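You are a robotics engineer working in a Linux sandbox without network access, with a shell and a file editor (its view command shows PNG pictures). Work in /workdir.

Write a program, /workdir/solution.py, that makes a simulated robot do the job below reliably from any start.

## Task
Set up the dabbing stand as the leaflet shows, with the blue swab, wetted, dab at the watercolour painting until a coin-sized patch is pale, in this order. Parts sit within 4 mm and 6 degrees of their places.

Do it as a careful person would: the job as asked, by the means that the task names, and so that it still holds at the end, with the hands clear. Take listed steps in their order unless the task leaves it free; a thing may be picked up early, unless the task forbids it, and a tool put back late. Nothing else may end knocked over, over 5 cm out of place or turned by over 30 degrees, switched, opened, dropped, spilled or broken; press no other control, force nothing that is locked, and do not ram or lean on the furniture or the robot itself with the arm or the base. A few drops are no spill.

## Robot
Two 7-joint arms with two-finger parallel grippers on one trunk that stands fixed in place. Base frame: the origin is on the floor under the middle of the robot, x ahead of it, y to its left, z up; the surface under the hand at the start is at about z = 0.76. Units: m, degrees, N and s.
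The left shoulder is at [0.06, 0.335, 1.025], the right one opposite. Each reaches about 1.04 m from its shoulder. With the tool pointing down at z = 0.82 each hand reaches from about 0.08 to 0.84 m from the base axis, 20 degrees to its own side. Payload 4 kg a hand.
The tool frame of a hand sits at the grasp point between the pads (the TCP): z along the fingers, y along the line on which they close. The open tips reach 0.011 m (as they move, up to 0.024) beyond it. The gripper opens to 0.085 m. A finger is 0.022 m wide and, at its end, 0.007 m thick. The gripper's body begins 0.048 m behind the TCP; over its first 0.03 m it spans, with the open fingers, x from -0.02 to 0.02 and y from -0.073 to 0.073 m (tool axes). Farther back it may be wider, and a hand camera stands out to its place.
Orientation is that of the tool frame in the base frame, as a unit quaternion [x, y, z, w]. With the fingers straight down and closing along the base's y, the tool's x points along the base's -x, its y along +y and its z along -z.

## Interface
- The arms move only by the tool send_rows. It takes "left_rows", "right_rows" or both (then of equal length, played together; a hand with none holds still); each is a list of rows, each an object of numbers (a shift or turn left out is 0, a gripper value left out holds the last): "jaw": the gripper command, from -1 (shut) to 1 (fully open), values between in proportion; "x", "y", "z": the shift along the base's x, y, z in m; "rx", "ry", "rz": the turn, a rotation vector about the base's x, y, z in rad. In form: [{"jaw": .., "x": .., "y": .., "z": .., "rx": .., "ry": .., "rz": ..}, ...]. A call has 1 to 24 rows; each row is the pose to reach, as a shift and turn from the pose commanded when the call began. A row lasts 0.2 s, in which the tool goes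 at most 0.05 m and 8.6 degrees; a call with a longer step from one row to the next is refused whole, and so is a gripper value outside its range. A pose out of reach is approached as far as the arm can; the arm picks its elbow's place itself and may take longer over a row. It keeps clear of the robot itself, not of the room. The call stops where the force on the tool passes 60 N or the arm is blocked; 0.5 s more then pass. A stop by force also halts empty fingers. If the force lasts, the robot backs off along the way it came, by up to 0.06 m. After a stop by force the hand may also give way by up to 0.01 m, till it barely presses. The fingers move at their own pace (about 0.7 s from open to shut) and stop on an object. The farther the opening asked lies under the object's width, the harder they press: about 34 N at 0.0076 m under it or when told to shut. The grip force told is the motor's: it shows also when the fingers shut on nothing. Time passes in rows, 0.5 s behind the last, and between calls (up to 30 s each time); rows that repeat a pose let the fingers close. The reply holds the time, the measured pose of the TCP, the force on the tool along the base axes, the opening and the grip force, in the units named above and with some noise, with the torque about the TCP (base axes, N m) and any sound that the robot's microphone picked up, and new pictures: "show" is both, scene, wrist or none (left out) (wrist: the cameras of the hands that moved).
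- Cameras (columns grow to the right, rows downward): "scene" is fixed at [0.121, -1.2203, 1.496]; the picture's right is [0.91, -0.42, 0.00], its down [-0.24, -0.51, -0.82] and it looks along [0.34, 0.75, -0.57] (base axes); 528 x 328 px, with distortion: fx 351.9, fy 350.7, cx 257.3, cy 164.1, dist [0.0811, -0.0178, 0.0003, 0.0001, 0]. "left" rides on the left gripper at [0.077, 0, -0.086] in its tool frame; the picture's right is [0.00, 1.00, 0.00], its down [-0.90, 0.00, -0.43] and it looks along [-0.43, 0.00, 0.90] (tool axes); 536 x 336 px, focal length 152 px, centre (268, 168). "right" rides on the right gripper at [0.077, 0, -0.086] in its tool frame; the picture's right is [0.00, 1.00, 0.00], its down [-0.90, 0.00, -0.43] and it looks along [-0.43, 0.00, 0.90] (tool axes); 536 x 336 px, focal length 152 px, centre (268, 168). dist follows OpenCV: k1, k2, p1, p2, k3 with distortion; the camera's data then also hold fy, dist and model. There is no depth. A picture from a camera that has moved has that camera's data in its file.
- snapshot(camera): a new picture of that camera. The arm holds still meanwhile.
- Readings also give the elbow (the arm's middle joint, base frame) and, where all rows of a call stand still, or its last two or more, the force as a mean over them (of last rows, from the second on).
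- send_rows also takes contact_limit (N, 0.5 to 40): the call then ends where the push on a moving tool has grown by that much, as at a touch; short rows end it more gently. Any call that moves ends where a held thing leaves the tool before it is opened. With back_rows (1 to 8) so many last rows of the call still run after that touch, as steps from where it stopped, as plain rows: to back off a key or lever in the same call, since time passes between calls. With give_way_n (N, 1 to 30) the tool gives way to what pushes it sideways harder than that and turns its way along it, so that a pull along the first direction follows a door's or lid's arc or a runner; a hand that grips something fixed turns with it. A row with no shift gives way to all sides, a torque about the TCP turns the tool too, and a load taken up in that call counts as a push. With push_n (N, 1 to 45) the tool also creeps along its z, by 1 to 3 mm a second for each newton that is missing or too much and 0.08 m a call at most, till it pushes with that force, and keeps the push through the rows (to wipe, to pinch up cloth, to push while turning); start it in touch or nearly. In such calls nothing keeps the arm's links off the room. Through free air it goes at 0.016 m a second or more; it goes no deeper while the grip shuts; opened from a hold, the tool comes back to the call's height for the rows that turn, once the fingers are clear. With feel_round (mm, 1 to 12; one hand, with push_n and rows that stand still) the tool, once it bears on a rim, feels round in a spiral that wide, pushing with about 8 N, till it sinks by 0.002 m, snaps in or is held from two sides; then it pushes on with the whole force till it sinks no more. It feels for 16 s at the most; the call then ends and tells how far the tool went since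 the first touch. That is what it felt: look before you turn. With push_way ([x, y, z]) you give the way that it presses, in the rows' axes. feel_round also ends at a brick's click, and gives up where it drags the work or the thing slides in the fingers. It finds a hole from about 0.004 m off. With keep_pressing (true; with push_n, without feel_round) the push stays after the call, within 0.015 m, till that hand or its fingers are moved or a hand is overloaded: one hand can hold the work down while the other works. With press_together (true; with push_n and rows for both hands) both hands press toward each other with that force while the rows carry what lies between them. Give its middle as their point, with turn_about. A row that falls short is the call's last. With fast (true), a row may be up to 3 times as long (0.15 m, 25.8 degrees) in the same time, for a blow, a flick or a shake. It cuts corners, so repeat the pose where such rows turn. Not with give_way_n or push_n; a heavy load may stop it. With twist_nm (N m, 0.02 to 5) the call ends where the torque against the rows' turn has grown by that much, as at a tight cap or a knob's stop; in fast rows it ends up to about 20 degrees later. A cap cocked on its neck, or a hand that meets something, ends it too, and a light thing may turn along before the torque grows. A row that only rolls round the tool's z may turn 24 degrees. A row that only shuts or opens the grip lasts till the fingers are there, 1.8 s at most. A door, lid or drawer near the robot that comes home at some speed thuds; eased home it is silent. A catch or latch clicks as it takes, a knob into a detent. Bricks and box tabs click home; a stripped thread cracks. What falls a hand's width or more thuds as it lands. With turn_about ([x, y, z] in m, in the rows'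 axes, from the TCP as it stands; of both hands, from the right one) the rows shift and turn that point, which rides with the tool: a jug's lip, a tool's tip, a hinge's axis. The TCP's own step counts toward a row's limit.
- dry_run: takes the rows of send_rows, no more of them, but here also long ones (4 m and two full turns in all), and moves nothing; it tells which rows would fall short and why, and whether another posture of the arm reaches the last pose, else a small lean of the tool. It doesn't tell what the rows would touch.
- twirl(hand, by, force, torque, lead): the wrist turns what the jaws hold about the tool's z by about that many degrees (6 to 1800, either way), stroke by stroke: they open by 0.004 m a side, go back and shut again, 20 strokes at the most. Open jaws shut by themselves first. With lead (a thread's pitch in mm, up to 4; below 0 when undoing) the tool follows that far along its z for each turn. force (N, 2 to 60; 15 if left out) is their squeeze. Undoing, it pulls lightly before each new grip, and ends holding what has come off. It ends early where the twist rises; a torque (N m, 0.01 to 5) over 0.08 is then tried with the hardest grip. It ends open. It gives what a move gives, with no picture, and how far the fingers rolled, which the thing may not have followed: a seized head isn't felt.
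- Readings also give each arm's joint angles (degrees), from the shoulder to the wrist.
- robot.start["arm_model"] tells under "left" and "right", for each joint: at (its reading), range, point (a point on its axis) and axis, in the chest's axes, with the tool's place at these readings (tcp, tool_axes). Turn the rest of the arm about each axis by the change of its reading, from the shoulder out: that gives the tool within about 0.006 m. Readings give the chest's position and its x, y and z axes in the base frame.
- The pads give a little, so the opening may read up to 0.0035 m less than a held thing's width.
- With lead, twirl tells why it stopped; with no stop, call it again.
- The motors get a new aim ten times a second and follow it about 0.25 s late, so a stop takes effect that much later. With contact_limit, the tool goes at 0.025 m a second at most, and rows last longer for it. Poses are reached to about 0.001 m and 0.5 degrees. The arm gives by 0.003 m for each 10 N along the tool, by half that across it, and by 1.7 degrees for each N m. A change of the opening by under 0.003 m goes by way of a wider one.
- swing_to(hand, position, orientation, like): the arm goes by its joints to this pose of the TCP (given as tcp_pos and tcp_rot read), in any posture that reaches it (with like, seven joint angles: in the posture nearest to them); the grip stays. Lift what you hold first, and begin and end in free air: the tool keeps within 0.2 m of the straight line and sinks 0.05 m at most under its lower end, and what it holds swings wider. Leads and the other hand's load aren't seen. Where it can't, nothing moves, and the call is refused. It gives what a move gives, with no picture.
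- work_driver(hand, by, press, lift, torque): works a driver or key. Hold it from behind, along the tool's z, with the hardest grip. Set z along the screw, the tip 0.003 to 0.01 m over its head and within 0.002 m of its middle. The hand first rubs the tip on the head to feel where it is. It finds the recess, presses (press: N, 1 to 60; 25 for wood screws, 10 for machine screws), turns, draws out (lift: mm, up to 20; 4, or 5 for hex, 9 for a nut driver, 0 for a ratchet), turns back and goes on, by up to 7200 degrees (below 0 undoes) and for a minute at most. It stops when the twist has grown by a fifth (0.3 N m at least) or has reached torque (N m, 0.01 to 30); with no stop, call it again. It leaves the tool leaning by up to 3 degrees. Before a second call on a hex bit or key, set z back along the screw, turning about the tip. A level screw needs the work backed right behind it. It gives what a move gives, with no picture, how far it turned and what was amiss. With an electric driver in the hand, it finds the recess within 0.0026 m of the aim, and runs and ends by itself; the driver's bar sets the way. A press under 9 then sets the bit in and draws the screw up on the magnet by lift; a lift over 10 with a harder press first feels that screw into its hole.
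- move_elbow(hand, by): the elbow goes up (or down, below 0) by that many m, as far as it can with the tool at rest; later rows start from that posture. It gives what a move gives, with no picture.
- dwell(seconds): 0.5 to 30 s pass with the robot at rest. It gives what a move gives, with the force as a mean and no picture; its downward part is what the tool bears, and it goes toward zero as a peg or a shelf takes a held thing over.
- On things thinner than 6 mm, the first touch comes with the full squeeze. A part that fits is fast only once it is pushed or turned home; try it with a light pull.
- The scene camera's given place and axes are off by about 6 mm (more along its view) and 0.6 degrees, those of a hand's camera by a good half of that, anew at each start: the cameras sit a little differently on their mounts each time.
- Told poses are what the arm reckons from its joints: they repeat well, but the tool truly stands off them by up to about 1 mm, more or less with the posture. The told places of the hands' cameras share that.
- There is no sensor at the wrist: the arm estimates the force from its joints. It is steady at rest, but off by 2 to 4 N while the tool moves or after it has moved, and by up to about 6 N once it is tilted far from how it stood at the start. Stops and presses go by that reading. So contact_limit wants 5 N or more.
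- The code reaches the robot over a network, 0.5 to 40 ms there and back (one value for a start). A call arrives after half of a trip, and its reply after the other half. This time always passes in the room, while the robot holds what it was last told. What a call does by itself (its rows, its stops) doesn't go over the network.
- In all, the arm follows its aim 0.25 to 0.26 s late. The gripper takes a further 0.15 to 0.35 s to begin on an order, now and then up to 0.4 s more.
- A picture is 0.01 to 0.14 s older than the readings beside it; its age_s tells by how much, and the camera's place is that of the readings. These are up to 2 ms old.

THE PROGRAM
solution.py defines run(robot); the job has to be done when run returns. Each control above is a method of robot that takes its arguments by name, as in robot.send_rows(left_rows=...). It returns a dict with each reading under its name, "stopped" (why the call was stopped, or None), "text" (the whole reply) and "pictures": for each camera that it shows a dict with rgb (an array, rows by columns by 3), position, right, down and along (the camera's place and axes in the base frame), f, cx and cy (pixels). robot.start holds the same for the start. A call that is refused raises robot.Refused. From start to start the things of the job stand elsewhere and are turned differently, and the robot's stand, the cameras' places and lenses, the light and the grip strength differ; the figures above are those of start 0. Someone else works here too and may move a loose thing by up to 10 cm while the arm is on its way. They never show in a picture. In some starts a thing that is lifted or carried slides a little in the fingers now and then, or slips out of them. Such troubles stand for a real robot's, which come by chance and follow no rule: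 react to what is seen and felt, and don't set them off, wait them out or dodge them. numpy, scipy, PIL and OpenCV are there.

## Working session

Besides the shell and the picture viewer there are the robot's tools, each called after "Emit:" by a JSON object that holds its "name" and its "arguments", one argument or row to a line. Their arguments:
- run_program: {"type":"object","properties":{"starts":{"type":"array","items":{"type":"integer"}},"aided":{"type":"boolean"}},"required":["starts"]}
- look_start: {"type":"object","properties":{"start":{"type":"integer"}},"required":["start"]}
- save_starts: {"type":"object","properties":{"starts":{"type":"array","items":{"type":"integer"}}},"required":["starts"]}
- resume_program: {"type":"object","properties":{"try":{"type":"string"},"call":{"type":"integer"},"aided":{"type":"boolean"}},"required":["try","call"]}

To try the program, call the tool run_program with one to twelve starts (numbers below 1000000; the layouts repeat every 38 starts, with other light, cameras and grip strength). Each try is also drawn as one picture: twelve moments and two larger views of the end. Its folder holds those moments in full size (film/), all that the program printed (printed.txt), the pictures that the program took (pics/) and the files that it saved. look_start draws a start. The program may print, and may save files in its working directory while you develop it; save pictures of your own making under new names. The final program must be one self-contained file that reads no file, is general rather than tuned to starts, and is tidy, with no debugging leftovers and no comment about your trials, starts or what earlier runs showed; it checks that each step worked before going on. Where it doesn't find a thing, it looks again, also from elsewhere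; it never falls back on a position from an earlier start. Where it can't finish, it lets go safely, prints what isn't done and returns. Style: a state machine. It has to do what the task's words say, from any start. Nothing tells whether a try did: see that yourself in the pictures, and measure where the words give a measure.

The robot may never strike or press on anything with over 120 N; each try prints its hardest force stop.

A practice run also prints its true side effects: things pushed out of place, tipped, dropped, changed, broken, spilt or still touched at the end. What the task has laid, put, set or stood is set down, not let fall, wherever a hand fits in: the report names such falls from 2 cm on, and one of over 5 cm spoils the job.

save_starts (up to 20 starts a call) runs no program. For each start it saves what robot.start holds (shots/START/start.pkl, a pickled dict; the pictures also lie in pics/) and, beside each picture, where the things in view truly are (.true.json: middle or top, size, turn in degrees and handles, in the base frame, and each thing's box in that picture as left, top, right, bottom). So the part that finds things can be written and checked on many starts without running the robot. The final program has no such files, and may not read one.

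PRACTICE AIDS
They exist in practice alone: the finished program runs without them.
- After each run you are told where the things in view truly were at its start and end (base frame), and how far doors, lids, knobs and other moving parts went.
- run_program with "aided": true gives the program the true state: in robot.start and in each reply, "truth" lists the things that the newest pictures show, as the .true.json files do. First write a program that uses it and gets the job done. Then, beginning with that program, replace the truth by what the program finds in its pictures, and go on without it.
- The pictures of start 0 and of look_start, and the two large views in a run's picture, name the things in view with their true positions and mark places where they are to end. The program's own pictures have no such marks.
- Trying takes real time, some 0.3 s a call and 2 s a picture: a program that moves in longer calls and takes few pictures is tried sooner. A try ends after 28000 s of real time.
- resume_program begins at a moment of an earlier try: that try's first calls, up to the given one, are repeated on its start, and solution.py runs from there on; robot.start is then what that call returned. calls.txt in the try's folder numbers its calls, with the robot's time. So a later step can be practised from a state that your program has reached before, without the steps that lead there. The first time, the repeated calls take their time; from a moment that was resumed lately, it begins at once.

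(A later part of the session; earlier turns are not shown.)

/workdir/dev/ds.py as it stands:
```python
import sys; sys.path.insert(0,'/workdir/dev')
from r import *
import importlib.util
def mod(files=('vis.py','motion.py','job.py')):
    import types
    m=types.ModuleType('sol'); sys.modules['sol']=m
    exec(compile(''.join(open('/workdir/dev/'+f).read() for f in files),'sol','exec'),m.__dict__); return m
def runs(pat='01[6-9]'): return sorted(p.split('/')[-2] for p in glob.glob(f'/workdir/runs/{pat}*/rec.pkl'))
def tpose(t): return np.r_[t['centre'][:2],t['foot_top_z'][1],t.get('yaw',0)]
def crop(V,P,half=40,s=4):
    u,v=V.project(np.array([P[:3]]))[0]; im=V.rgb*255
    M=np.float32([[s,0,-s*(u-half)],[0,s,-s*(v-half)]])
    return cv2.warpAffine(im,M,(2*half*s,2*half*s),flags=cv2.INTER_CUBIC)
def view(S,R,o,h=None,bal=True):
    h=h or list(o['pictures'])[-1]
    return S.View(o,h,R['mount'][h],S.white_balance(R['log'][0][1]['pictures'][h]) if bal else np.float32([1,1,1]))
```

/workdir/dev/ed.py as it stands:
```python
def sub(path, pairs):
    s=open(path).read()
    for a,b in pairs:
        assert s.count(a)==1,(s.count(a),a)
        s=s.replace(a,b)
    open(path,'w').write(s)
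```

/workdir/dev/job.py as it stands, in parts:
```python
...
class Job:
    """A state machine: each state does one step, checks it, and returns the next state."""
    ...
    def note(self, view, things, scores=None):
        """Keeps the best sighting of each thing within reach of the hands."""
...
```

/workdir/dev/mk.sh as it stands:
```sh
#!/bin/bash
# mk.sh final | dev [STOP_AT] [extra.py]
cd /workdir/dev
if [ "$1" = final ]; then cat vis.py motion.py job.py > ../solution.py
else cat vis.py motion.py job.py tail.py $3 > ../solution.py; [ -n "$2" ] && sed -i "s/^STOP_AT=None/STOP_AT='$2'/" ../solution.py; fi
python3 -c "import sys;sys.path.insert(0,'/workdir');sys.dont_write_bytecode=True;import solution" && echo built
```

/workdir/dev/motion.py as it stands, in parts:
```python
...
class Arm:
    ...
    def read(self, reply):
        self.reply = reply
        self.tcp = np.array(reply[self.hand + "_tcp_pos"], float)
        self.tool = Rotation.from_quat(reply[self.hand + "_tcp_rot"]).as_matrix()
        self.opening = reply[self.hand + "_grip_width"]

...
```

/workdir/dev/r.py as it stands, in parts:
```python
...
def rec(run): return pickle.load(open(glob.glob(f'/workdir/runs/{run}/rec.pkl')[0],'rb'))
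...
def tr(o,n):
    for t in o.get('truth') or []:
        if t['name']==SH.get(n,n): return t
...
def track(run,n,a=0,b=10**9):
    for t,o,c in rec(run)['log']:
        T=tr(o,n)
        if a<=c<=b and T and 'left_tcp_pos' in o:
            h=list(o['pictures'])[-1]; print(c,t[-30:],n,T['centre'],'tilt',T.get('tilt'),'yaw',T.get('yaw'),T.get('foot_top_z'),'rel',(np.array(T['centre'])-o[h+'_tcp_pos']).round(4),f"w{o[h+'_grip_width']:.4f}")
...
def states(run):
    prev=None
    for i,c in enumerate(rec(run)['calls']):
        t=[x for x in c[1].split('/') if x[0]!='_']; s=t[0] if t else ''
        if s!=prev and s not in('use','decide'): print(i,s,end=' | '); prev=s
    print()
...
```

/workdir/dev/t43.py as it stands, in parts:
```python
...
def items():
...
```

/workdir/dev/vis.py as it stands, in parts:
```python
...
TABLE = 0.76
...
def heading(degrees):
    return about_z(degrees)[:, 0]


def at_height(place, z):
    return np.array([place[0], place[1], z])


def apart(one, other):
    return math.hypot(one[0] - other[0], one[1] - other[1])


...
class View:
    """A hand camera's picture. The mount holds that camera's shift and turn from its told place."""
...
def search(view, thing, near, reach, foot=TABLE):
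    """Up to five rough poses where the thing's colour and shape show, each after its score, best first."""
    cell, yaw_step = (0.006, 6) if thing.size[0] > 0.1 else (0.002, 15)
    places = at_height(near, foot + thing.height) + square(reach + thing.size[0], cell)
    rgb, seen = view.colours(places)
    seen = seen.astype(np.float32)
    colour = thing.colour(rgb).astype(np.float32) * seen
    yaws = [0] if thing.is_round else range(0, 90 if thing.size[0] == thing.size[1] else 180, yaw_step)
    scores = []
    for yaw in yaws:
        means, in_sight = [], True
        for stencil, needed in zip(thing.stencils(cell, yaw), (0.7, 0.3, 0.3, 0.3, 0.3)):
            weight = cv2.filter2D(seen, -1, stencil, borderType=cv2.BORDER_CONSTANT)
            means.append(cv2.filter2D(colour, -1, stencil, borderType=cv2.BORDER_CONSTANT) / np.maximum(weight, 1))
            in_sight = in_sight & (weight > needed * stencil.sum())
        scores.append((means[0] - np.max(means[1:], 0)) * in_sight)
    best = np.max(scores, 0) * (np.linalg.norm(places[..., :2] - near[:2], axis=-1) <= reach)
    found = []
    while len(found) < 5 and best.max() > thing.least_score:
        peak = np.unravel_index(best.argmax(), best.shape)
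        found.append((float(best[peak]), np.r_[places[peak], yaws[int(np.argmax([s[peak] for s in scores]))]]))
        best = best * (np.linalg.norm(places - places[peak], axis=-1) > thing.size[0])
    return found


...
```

```bash
cd /workdir/dev; grep -n "search(" vis.py job.py; python3 - <<'E'
import ast,re
src=''.join(open(f).read() for f in ('vis.py','motion.py','job.py'))
t=ast.parse(src)
names=set()
for n in ast.walk(t):
    if isinstance(n,(ast.FunctionDef,ast.ClassDef)): names.add(n.name)
    if isinstance(n,ast.Assign):
        for x in n.targets:
            for y in ast.walk(x):
                if isinstance(y,ast.Name) and y.id.isupper(): names.add(y.id)
                if isinstance(y,ast.Attribute): names.add(y.attr)
for n in sorted(names):
    if len(re.findall(r'\b'+n+r'\b',src))<2: print('unused',n)
for f in ast.walk(t):
    if isinstance(f,ast.FunctionDef):
        loads={n.id for n in ast.walk(f) if isinstance(n,ast.Name) and isinstance(n.ctx,ast.Load)}
        stores={n.id for n in ast.walk(f) if isinstance(n,ast.Name) and isinstance(n.ctx,ast.Store)}|{a.arg for a in f.args.args}
        u=stores-loads-{'_','self'}
        if u: print(f.name,u)
E
python3 -c "
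from r import *
states('026_start1071'); track('026_start1071','swab',120,420)" | cut -c1-200 | grep -v look_at | head -40
```

```text
vis.py:314:def search(view, thing, near, reach, foot=TABLE):
job.py:162:            for score, pose in search(view, thing, view.place + 0.1 * heading(0), 0.45):
job.py:192:            others = [self.fit_stand(view, pose, (0, 180)) for _, pose in search(view, STAND, known, 0.14)]
job.py:359:                fits = [fit_rough(view, other, pose) for _, pose in search(view, other, rough, 0.13)[:2]]
job.py:361:        for pose in [pose for _, pose in search(view, part, rough, 0.13)] + [rough]:
job.py:457:        found = search(view, PAINTING, painting, 0.04)
job.py:476:        guesses = [known] + [pose for _, pose in search(view, HOLDER, known, 0.12)]
0  | 1 get_ready | 11 calibrate | 27 pick_part | 38 seat_part | 48 pick_part | 55 seat_part | 65 pick_part | 72 seat_part | 82 pick_part | 89 seat_part | 99 check_stand | 102 choose_patch | 106 look_f
122 _code/wet_swab/carry_swab/look swab [0.477, -0.306, 0.882] tilt 0 yaw -170.0 [0.845, 0.919] rel [ 0.0071 -0.0071 -0.0161] w0.0023
125 _run_code/dab/carry_swab/look swab [0.657, -0.261, 0.763] tilt 90 yaw -126.0 [0.761, 0.766] rel [-0.09   -0.086  -0.1341] w0.0000
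143 in/_run_code/recover_swab/look swab [0.657, -0.261, 0.763] tilt 90 yaw -126.0 [0.761, 0.766] rel [ 0.0122 -0.0093 -0.0868] w0.0596
167 in/_run_code/recover_swab/look swab [0.537, 0.109, 0.762] tilt 90 yaw -42.0 [0.759, 0.766] rel [-0.01   -0.0138 -0.088 ] w0.0605
187 in/_run_code/recover_swab/look swab [0.559, 0.207, 0.762] tilt 90 yaw -122.0 [0.76, 0.765] rel [ 0.0137 -0.008  -0.0887] w0.0601
196 ode/stand_swab/carry_swab/look swab [0.514, 0.126, 0.881] tilt 180 yaw 64.0 [0.844, 0.918] rel [ 0.0207  0.0016 -0.0165] w0.0023
216 in/_run_code/recover_swab/look swab [0.514, 0.126, 0.797] tilt 180 yaw 64.0 [0.76, 0.834] rel [ 0.0034  0.0094 -0.0907] w0.0601
226 _code/wet_swab/carry_swab/look swab [0.477, -0.307, 0.882] tilt 180 yaw -50.0 [0.845, 0.919] rel [ 0.0083 -0.0086 -0.0152] w0.0023
229 _run_code/dab/carry_swab/look swab [0.759, -0.181, 0.882] tilt 180 yaw -29.0 [0.845, 0.919] rel [ 0.0099 -0.0052 -0.0156] w0.0023
248 _code/wet_swab/carry_swab/look swab [0.484, -0.138, 0.883] tilt 180 yaw -39.0 [0.846, 0.92] rel [ 0.009  -0.0072 -0.0148] w0.0023
251 _code/wet_swab/carry_swab/look swab [0.477, -0.308, 0.883] tilt 180 yaw -47.0 [0.846, 0.92] rel [ 0.0075 -0.0089 -0.0152] w0.0023
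254 _run_code/dab/carry_swab/look swab [0.746, -0.168, 0.883] tilt 180 yaw -26.0 [0.846, 0.92] rel [ 0.0106 -0.005  -0.0147] w0.0023
272 _code/wet_swab/carry_swab/look swab [0.483, -0.138, 0.882] tilt 180 yaw -38.0 [0.845, 0.919] rel [ 0.0088 -0.0077 -0.0153] w0.0023
275 _code/wet_swab/carry_swab/look swab [0.477, -0.308, 0.883] tilt 180 yaw -47.0 [0.846, 0.92] rel [ 0.0074 -0.0087 -0.0151] w0.0023
278 _run_code/dab/carry_swab/look swab [0.753, -0.192, 0.882] tilt 180 yaw -27.0 [0.845, 0.919] rel [ 0.0106 -0.0051 -0.0155] w0.0023
296 _code/wet_swab/carry_swab/look swab [0.483, -0.138, 0.883] tilt 180 yaw -38.0 [0.846, 0.92] rel [ 0.0084 -0.0074 -0.0147] w0.0023
299 _code/wet_swab/carry_swab/look swab [0.478, -0.308, 0.882] tilt 180 yaw -47.0 [0.845, 0.919] rel [ 0.0082 -0.0085 -0.015 ] w0.0023
302 _run_code/dab/carry_swab/look swab [0.759, -0.171, 0.882] tilt 180 yaw -26.0 [0.845, 0.919] rel [ 0.0109 -0.0057 -0.0155] w0.0023
321 _code/wet_swab/carry_swab/look swab [0.484, -0.138, 0.883] tilt 180 yaw -38.0 [0.846, 0.92] rel [ 0.009  -0.0075 -0.015 ] w0.0023
324 _code/wet_swab/carry_swab/look swab [0.477, -0.308, 0.882] tilt 180 yaw -47.0 [0.845, 0.919] rel [ 0.0075 -0.0092 -0.0154] w0.0023
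327 _run_code/dab/carry_swab/look swab [0.743, -0.179, 0.883] tilt 180 yaw -27.0 [0.846, 0.92] rel [ 0.0105 -0.0057 -0.0147] w0.0023
344 _code/wet_swab/carry_swab/look swab [0.483, -0.138, 0.882] tilt 180 yaw -38.0 [0.845, 0.919] rel [ 0.0086 -0.0073 -0.0156] w0.0023
347 _code/wet_swab/carry_swab/look swab [0.478, -0.309, 0.883] tilt 180 yaw -47.0 [0.846, 0.92] rel [ 0.0083 -0.0094 -0.0151] w0.0023
350 _run_code/dab/carry_swab/look swab [0.761, -0.184, 0.883] tilt 180 yaw -27.0 [0.846, 0.92] rel [ 0.0103 -0.0053 -0.0148] w0.0023
369 _code/wet_swab/carry_swab/look swab [0.483, -0.138, 0.883] tilt 180 yaw -38.0 [0.846, 0.92] rel [ 0.0083 -0.0071 -0.0151] w0.0023
372 _code/wet_swab/carry_swab/look swab [0.477, -0.309, 0.883] tilt 180 yaw -47.0 [0.846, 0.92] rel [ 0.0073 -0.0092 -0.0148] w0.0023
375 _run_code/dab/carry_swab/look swab [0.753, -0.165, 0.882] tilt 180 yaw -26.0 [0.845, 0.919] rel [ 0.0109 -0.0055 -0.0151] w0.0023
394 de/return_swab/carry_swab/look swab [0.769, 0.24, 0.883] tilt 180 yaw 3.0 [0.846, 0.92] rel [ 0.0115  0.0007 -0.0149] w0.0023
399 ain/_run_code/return_swab/look swab [0.769, 0.239, 0.803] tilt 180 yaw 2.0 [0.766, 0.84] rel [ 0.046   0.0009 -0.0659] w0.0399
404 ain/_run_code/check_stand/look swab [0.769, 0.239, 0.803] tilt 180 yaw 2.0 [0.766, 0.84] rel [ 0.2961  0.4319 -0.1472] w0.0399
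```

View /workdir/runs/026_start1071/film.png

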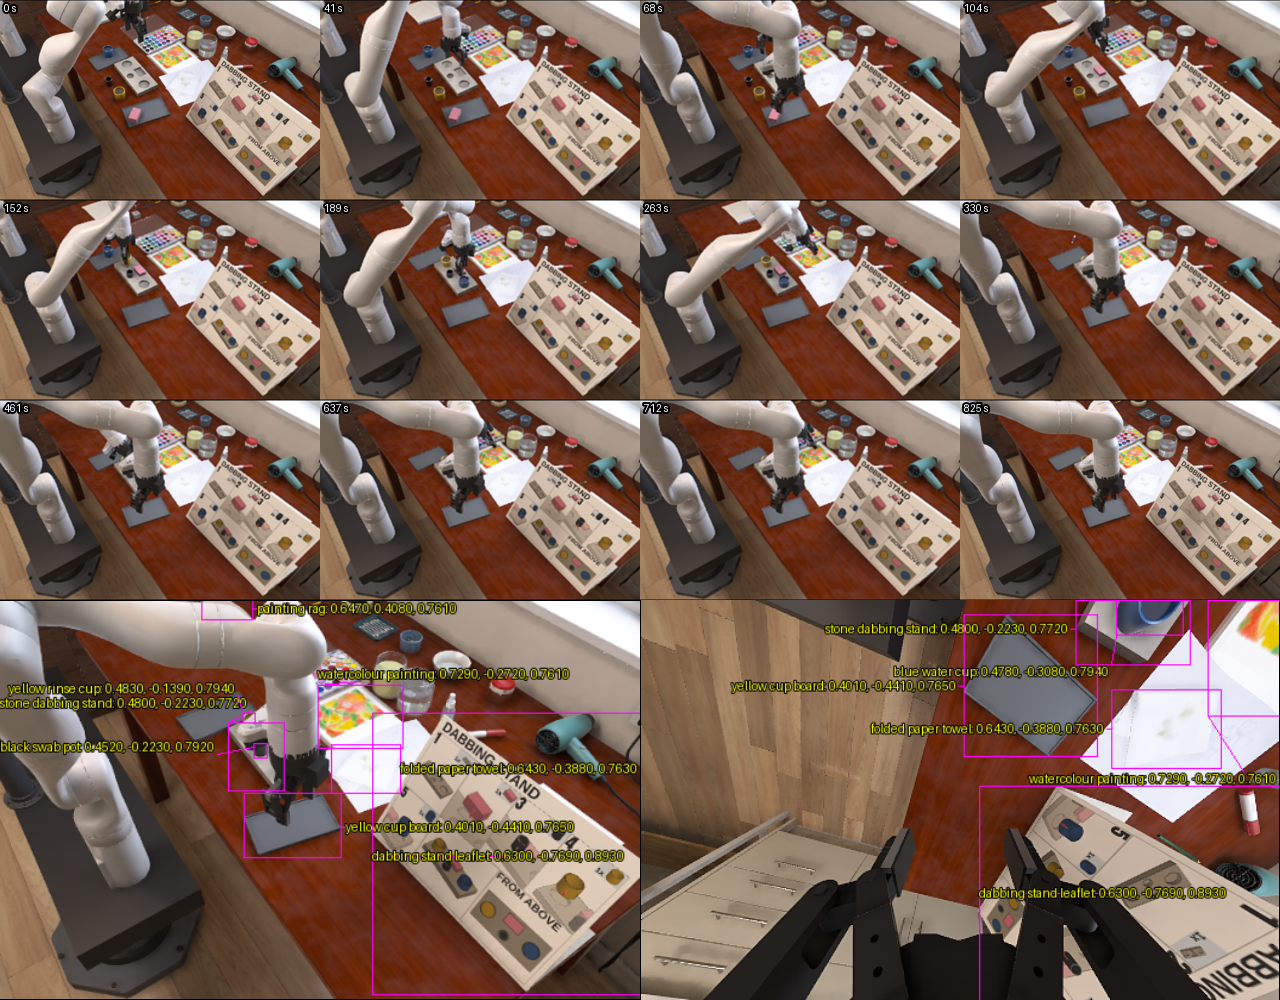

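```bash
cd /workdir/dev; python3 - <<'E'
from ed import sub
sub('vis.py',[("def search(view, thing, near, reach, foot=TABLE):\n    \"\"\"Up to five rough poses where","def search(view, thing, near, reach, most=5):\n    \"\"\"A few rough poses where"),
("at_height(near, foot + thing.height)","at_height(near, TABLE + thing.height)"),
("while len(found) < 5 and","while len(found) < most and")])
sub('job.py',[("search(view, thing, view.place + 0.1 * heading(0), 0.45):","search(view, thing, view.place + 0.1 * heading(0), 0.45, most=10):")])
E
cat > t54.py <<'E'
from ds import *
import time
S=mod()
class Rb:
    Refused=RuntimeError
NAME={S.STAND:'stand',S.BLOCK:'block',S.POT:'pot',S.YELLOW_CUP:'yellow',S.BLUE_CUP:'blue',S.HOLDER:'holder'}
for run in runs('02[456]'):
    R=rec(run); rb=Rb(); rb.start=R['log'][0][1]; J=S.Job(rb); scores={}; t0=time.time(); T={}
    for t,o,c in R['log']:
        if 'get_ready' in t:
            h=list(o['pictures'])[-1]; J.arm=J.left if h=='left' else J.right
            J.note(S.View(o,h,np.zeros(6),J.arm.balance),[S.STAND,*S.SEATS],scores)
            for th,n in NAME.items():
                if tr(o,n): T[th]=tr(o,n)
    for t,o,c in R['log']:
        if 'swab_in_holder/look_for' in t:
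            J.note(view(S,R,o,'left'),[S.HOLDER]); T[S.HOLDER]=tr(o,'holder') or T.get(S.HOLDER); break
    print(run,{NAME[th]:(round(1000*S.apart(J.where[th],T[th]['centre'])) if th in J.where and T.get(th) else None) for th in NAME},f'{time.time()-t0:.1f}s')
E
timeout 570 python3 t54.py
```

```text
024_start1026 {'stand': 1, 'block': 6, 'pot': 4, 'yellow': 8, 'blue': 1, 'holder': 6} 4.0s
024_start1027 {'stand': 3, 'block': 3, 'pot': 2, 'yellow': 3, 'blue': 2, 'holder': 4} 3.9s
024_start1031 {'stand': 2, 'block': 8, 'pot': 1, 'yellow': 5, 'blue': 2, 'holder': 6} 3.9s
024_start1034 {'stand': 5, 'block': 8, 'pot': 6, 'yellow': 9, 'blue': 4, 'holder': 4} 4.0s
024_start1035 {'stand': 3, 'block': 7, 'pot': 4, 'yellow': 4, 'blue': 3, 'holder': 3} 4.1s
024_start1040 {'stand': 2, 'block': 3, 'pot': 3, 'yellow': 4, 'blue': 3, 'holder': 5} 4.1s
024_start1043 {'stand': 3, 'block': 5, 'pot': 5, 'yellow': 10, 'blue': 5, 'holder': 5} 4.0s
024_start1044 {'stand': 1, 'block': 4, 'pot': 4, 'yellow': 2, 'blue': 3, 'holder': 4} 4.0s
024_start1045 {'stand': 2, 'block': 7, 'pot': 3, 'yellow': 2, 'blue': 2, 'holder': 7} 4.3s
024_start1046 {'stand': 5, 'block': 5, 'pot': 7, 'yellow': 5, 'blue': 4, 'holder': 5} 4.3s
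024_start1048 {'stand': 6, 'block': 3, 'pot': 5, 'yellow': 4, 'blue': 6, 'holder': 6} 4.2s
024_start1049 {'stand': 2, 'block': 7, 'pot': 6, 'yellow': 2, 'blue': 5, 'holder': 6} 4.2s
025_start1050 {'stand': 2, 'block': 3, 'pot': 1, 'yellow': 3, 'blue': 3, 'holder': 3} 4.3s
025_start1051 {'stand': 4, 'block': 4, 'pot': 4, 'yellow': 7, 'blue': 3, 'holder': 5} 4.4s
025_start1052 {'stand': 1, 'block': 1, 'pot': 5, 'yellow': 1, 'blue': 2, 'holder': 9} 4.4s
025_start1053 {'stand': 3, 'block': 4, 'pot': 5, 'yellow': 6, 'blue': 5, 'holder': 6} 4.7s
025_start1054 {'stand': 3, 'block': 10, 'pot': 4, 'yellow': 5, 'blue': 4, 'holder': 7} 4.9s
025_start1055 {'stand': 2, 'block': 2, 'pot': 1, 'yellow': 3, 'blue': 1, 'holder': 7} 4.6s
025_start1056 {'stand': 3, 'block': 5, 'pot': 5, 'yellow': 5, 'blue': 3, 'holder': 6} 4.5s
025_start1057 {'stand': 10, 'block': 3, 'pot': 8, 'yellow': 2, 'blue': 9, 'holder': 7} 4.6s
025_start1058 {'stand': 3, 'block': 4, 'pot': 1, 'yellow': 5, 'blue': 1, 'holder': 5} 4.4s
025_start1059 {'stand': 4, 'block': 6, 'pot': 3, 'yellow': 3, 'blue': 2, 'holder': 7} 4.1s
025_start1060 {'stand': 9, 'block': 3, 'pot': 2, 'yellow': 4, 'blue': 5, 'holder': 7} 4.3s
025_start1061 {'stand': 3, 'block': 8, 'pot': 2, 'yellow': 6, 'blue': 2, 'holder': 9} 4.3s
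026_start1062 {'stand': 4, 'block': 6, 'pot': 6, 'yellow': 3, 'blue': 1, 'holder': 3} 4.4s
026_start1063 {'stand': 2, 'block': 4, 'pot': 3, 'yellow': 3, 'blue': 4, 'holder': 8} 4.4s
026_start1066 {'stand': 1, 'block': 1, 'pot': 2, 'yellow': 4, 'blue': 2, 'holder': 6} 4.4s
026_start1067 {'stand': 4, 'block': 4, 'pot': 4, 'yellow': 3, 'blue': 6, 'holder': 6} 4.7s
026_start1068 {'stand': 3, 'block': 7, 'pot': 4, 'yellow': 4, 'blue': 3, 'holder': 7} 4.5s
026_start1070 {'stand': 2, 'block': 3, 'pot': 8, 'yellow': 5, 'blue': 2, 'holder': 3} 4.6s
026_start1071 {'stand': 3, 'block': 2, 'pot': 3, 'yellow': 0, 'blue': 1, 'holder': 7} 4.4s
026_start1074 {'stand': 2, 'block': 6, 'pot': 5, 'yellow': 6, 'blue': 1, 'holder': 3} 4.2s
026_start1075 {'stand': 5, 'block': 8, 'pot': 8, 'yellow': 5, 'blue': 7, 'holder': 7} 4.3s
026_start1076 {'stand': 5, 'block': 6, 'pot': 6, 'yellow': 7, 'blue': 6, 'holder': 5} 4.2s
026_start1077 {'stand': 7, 'block': 3, 'pot': 5, 'yellow': 5, 'blue': 5, 'holder': 5} 4.1s
026_start1079 {'stand': 3, 'block': 6, 'pot': 3, 'yellow': 3, 'blue': 5, 'holder': 6} 4.3s
```

```bash
cd /workdir/dev; ./mk.sh final; awk 'length>120' ../solution.py; grep -n "truth\|pickle\|open(\|STOP_AT" ../solution.py; wc -l ../solution.py; cp ../solution.py final_027.py
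```

```text
built
1482 ../solution.py
```

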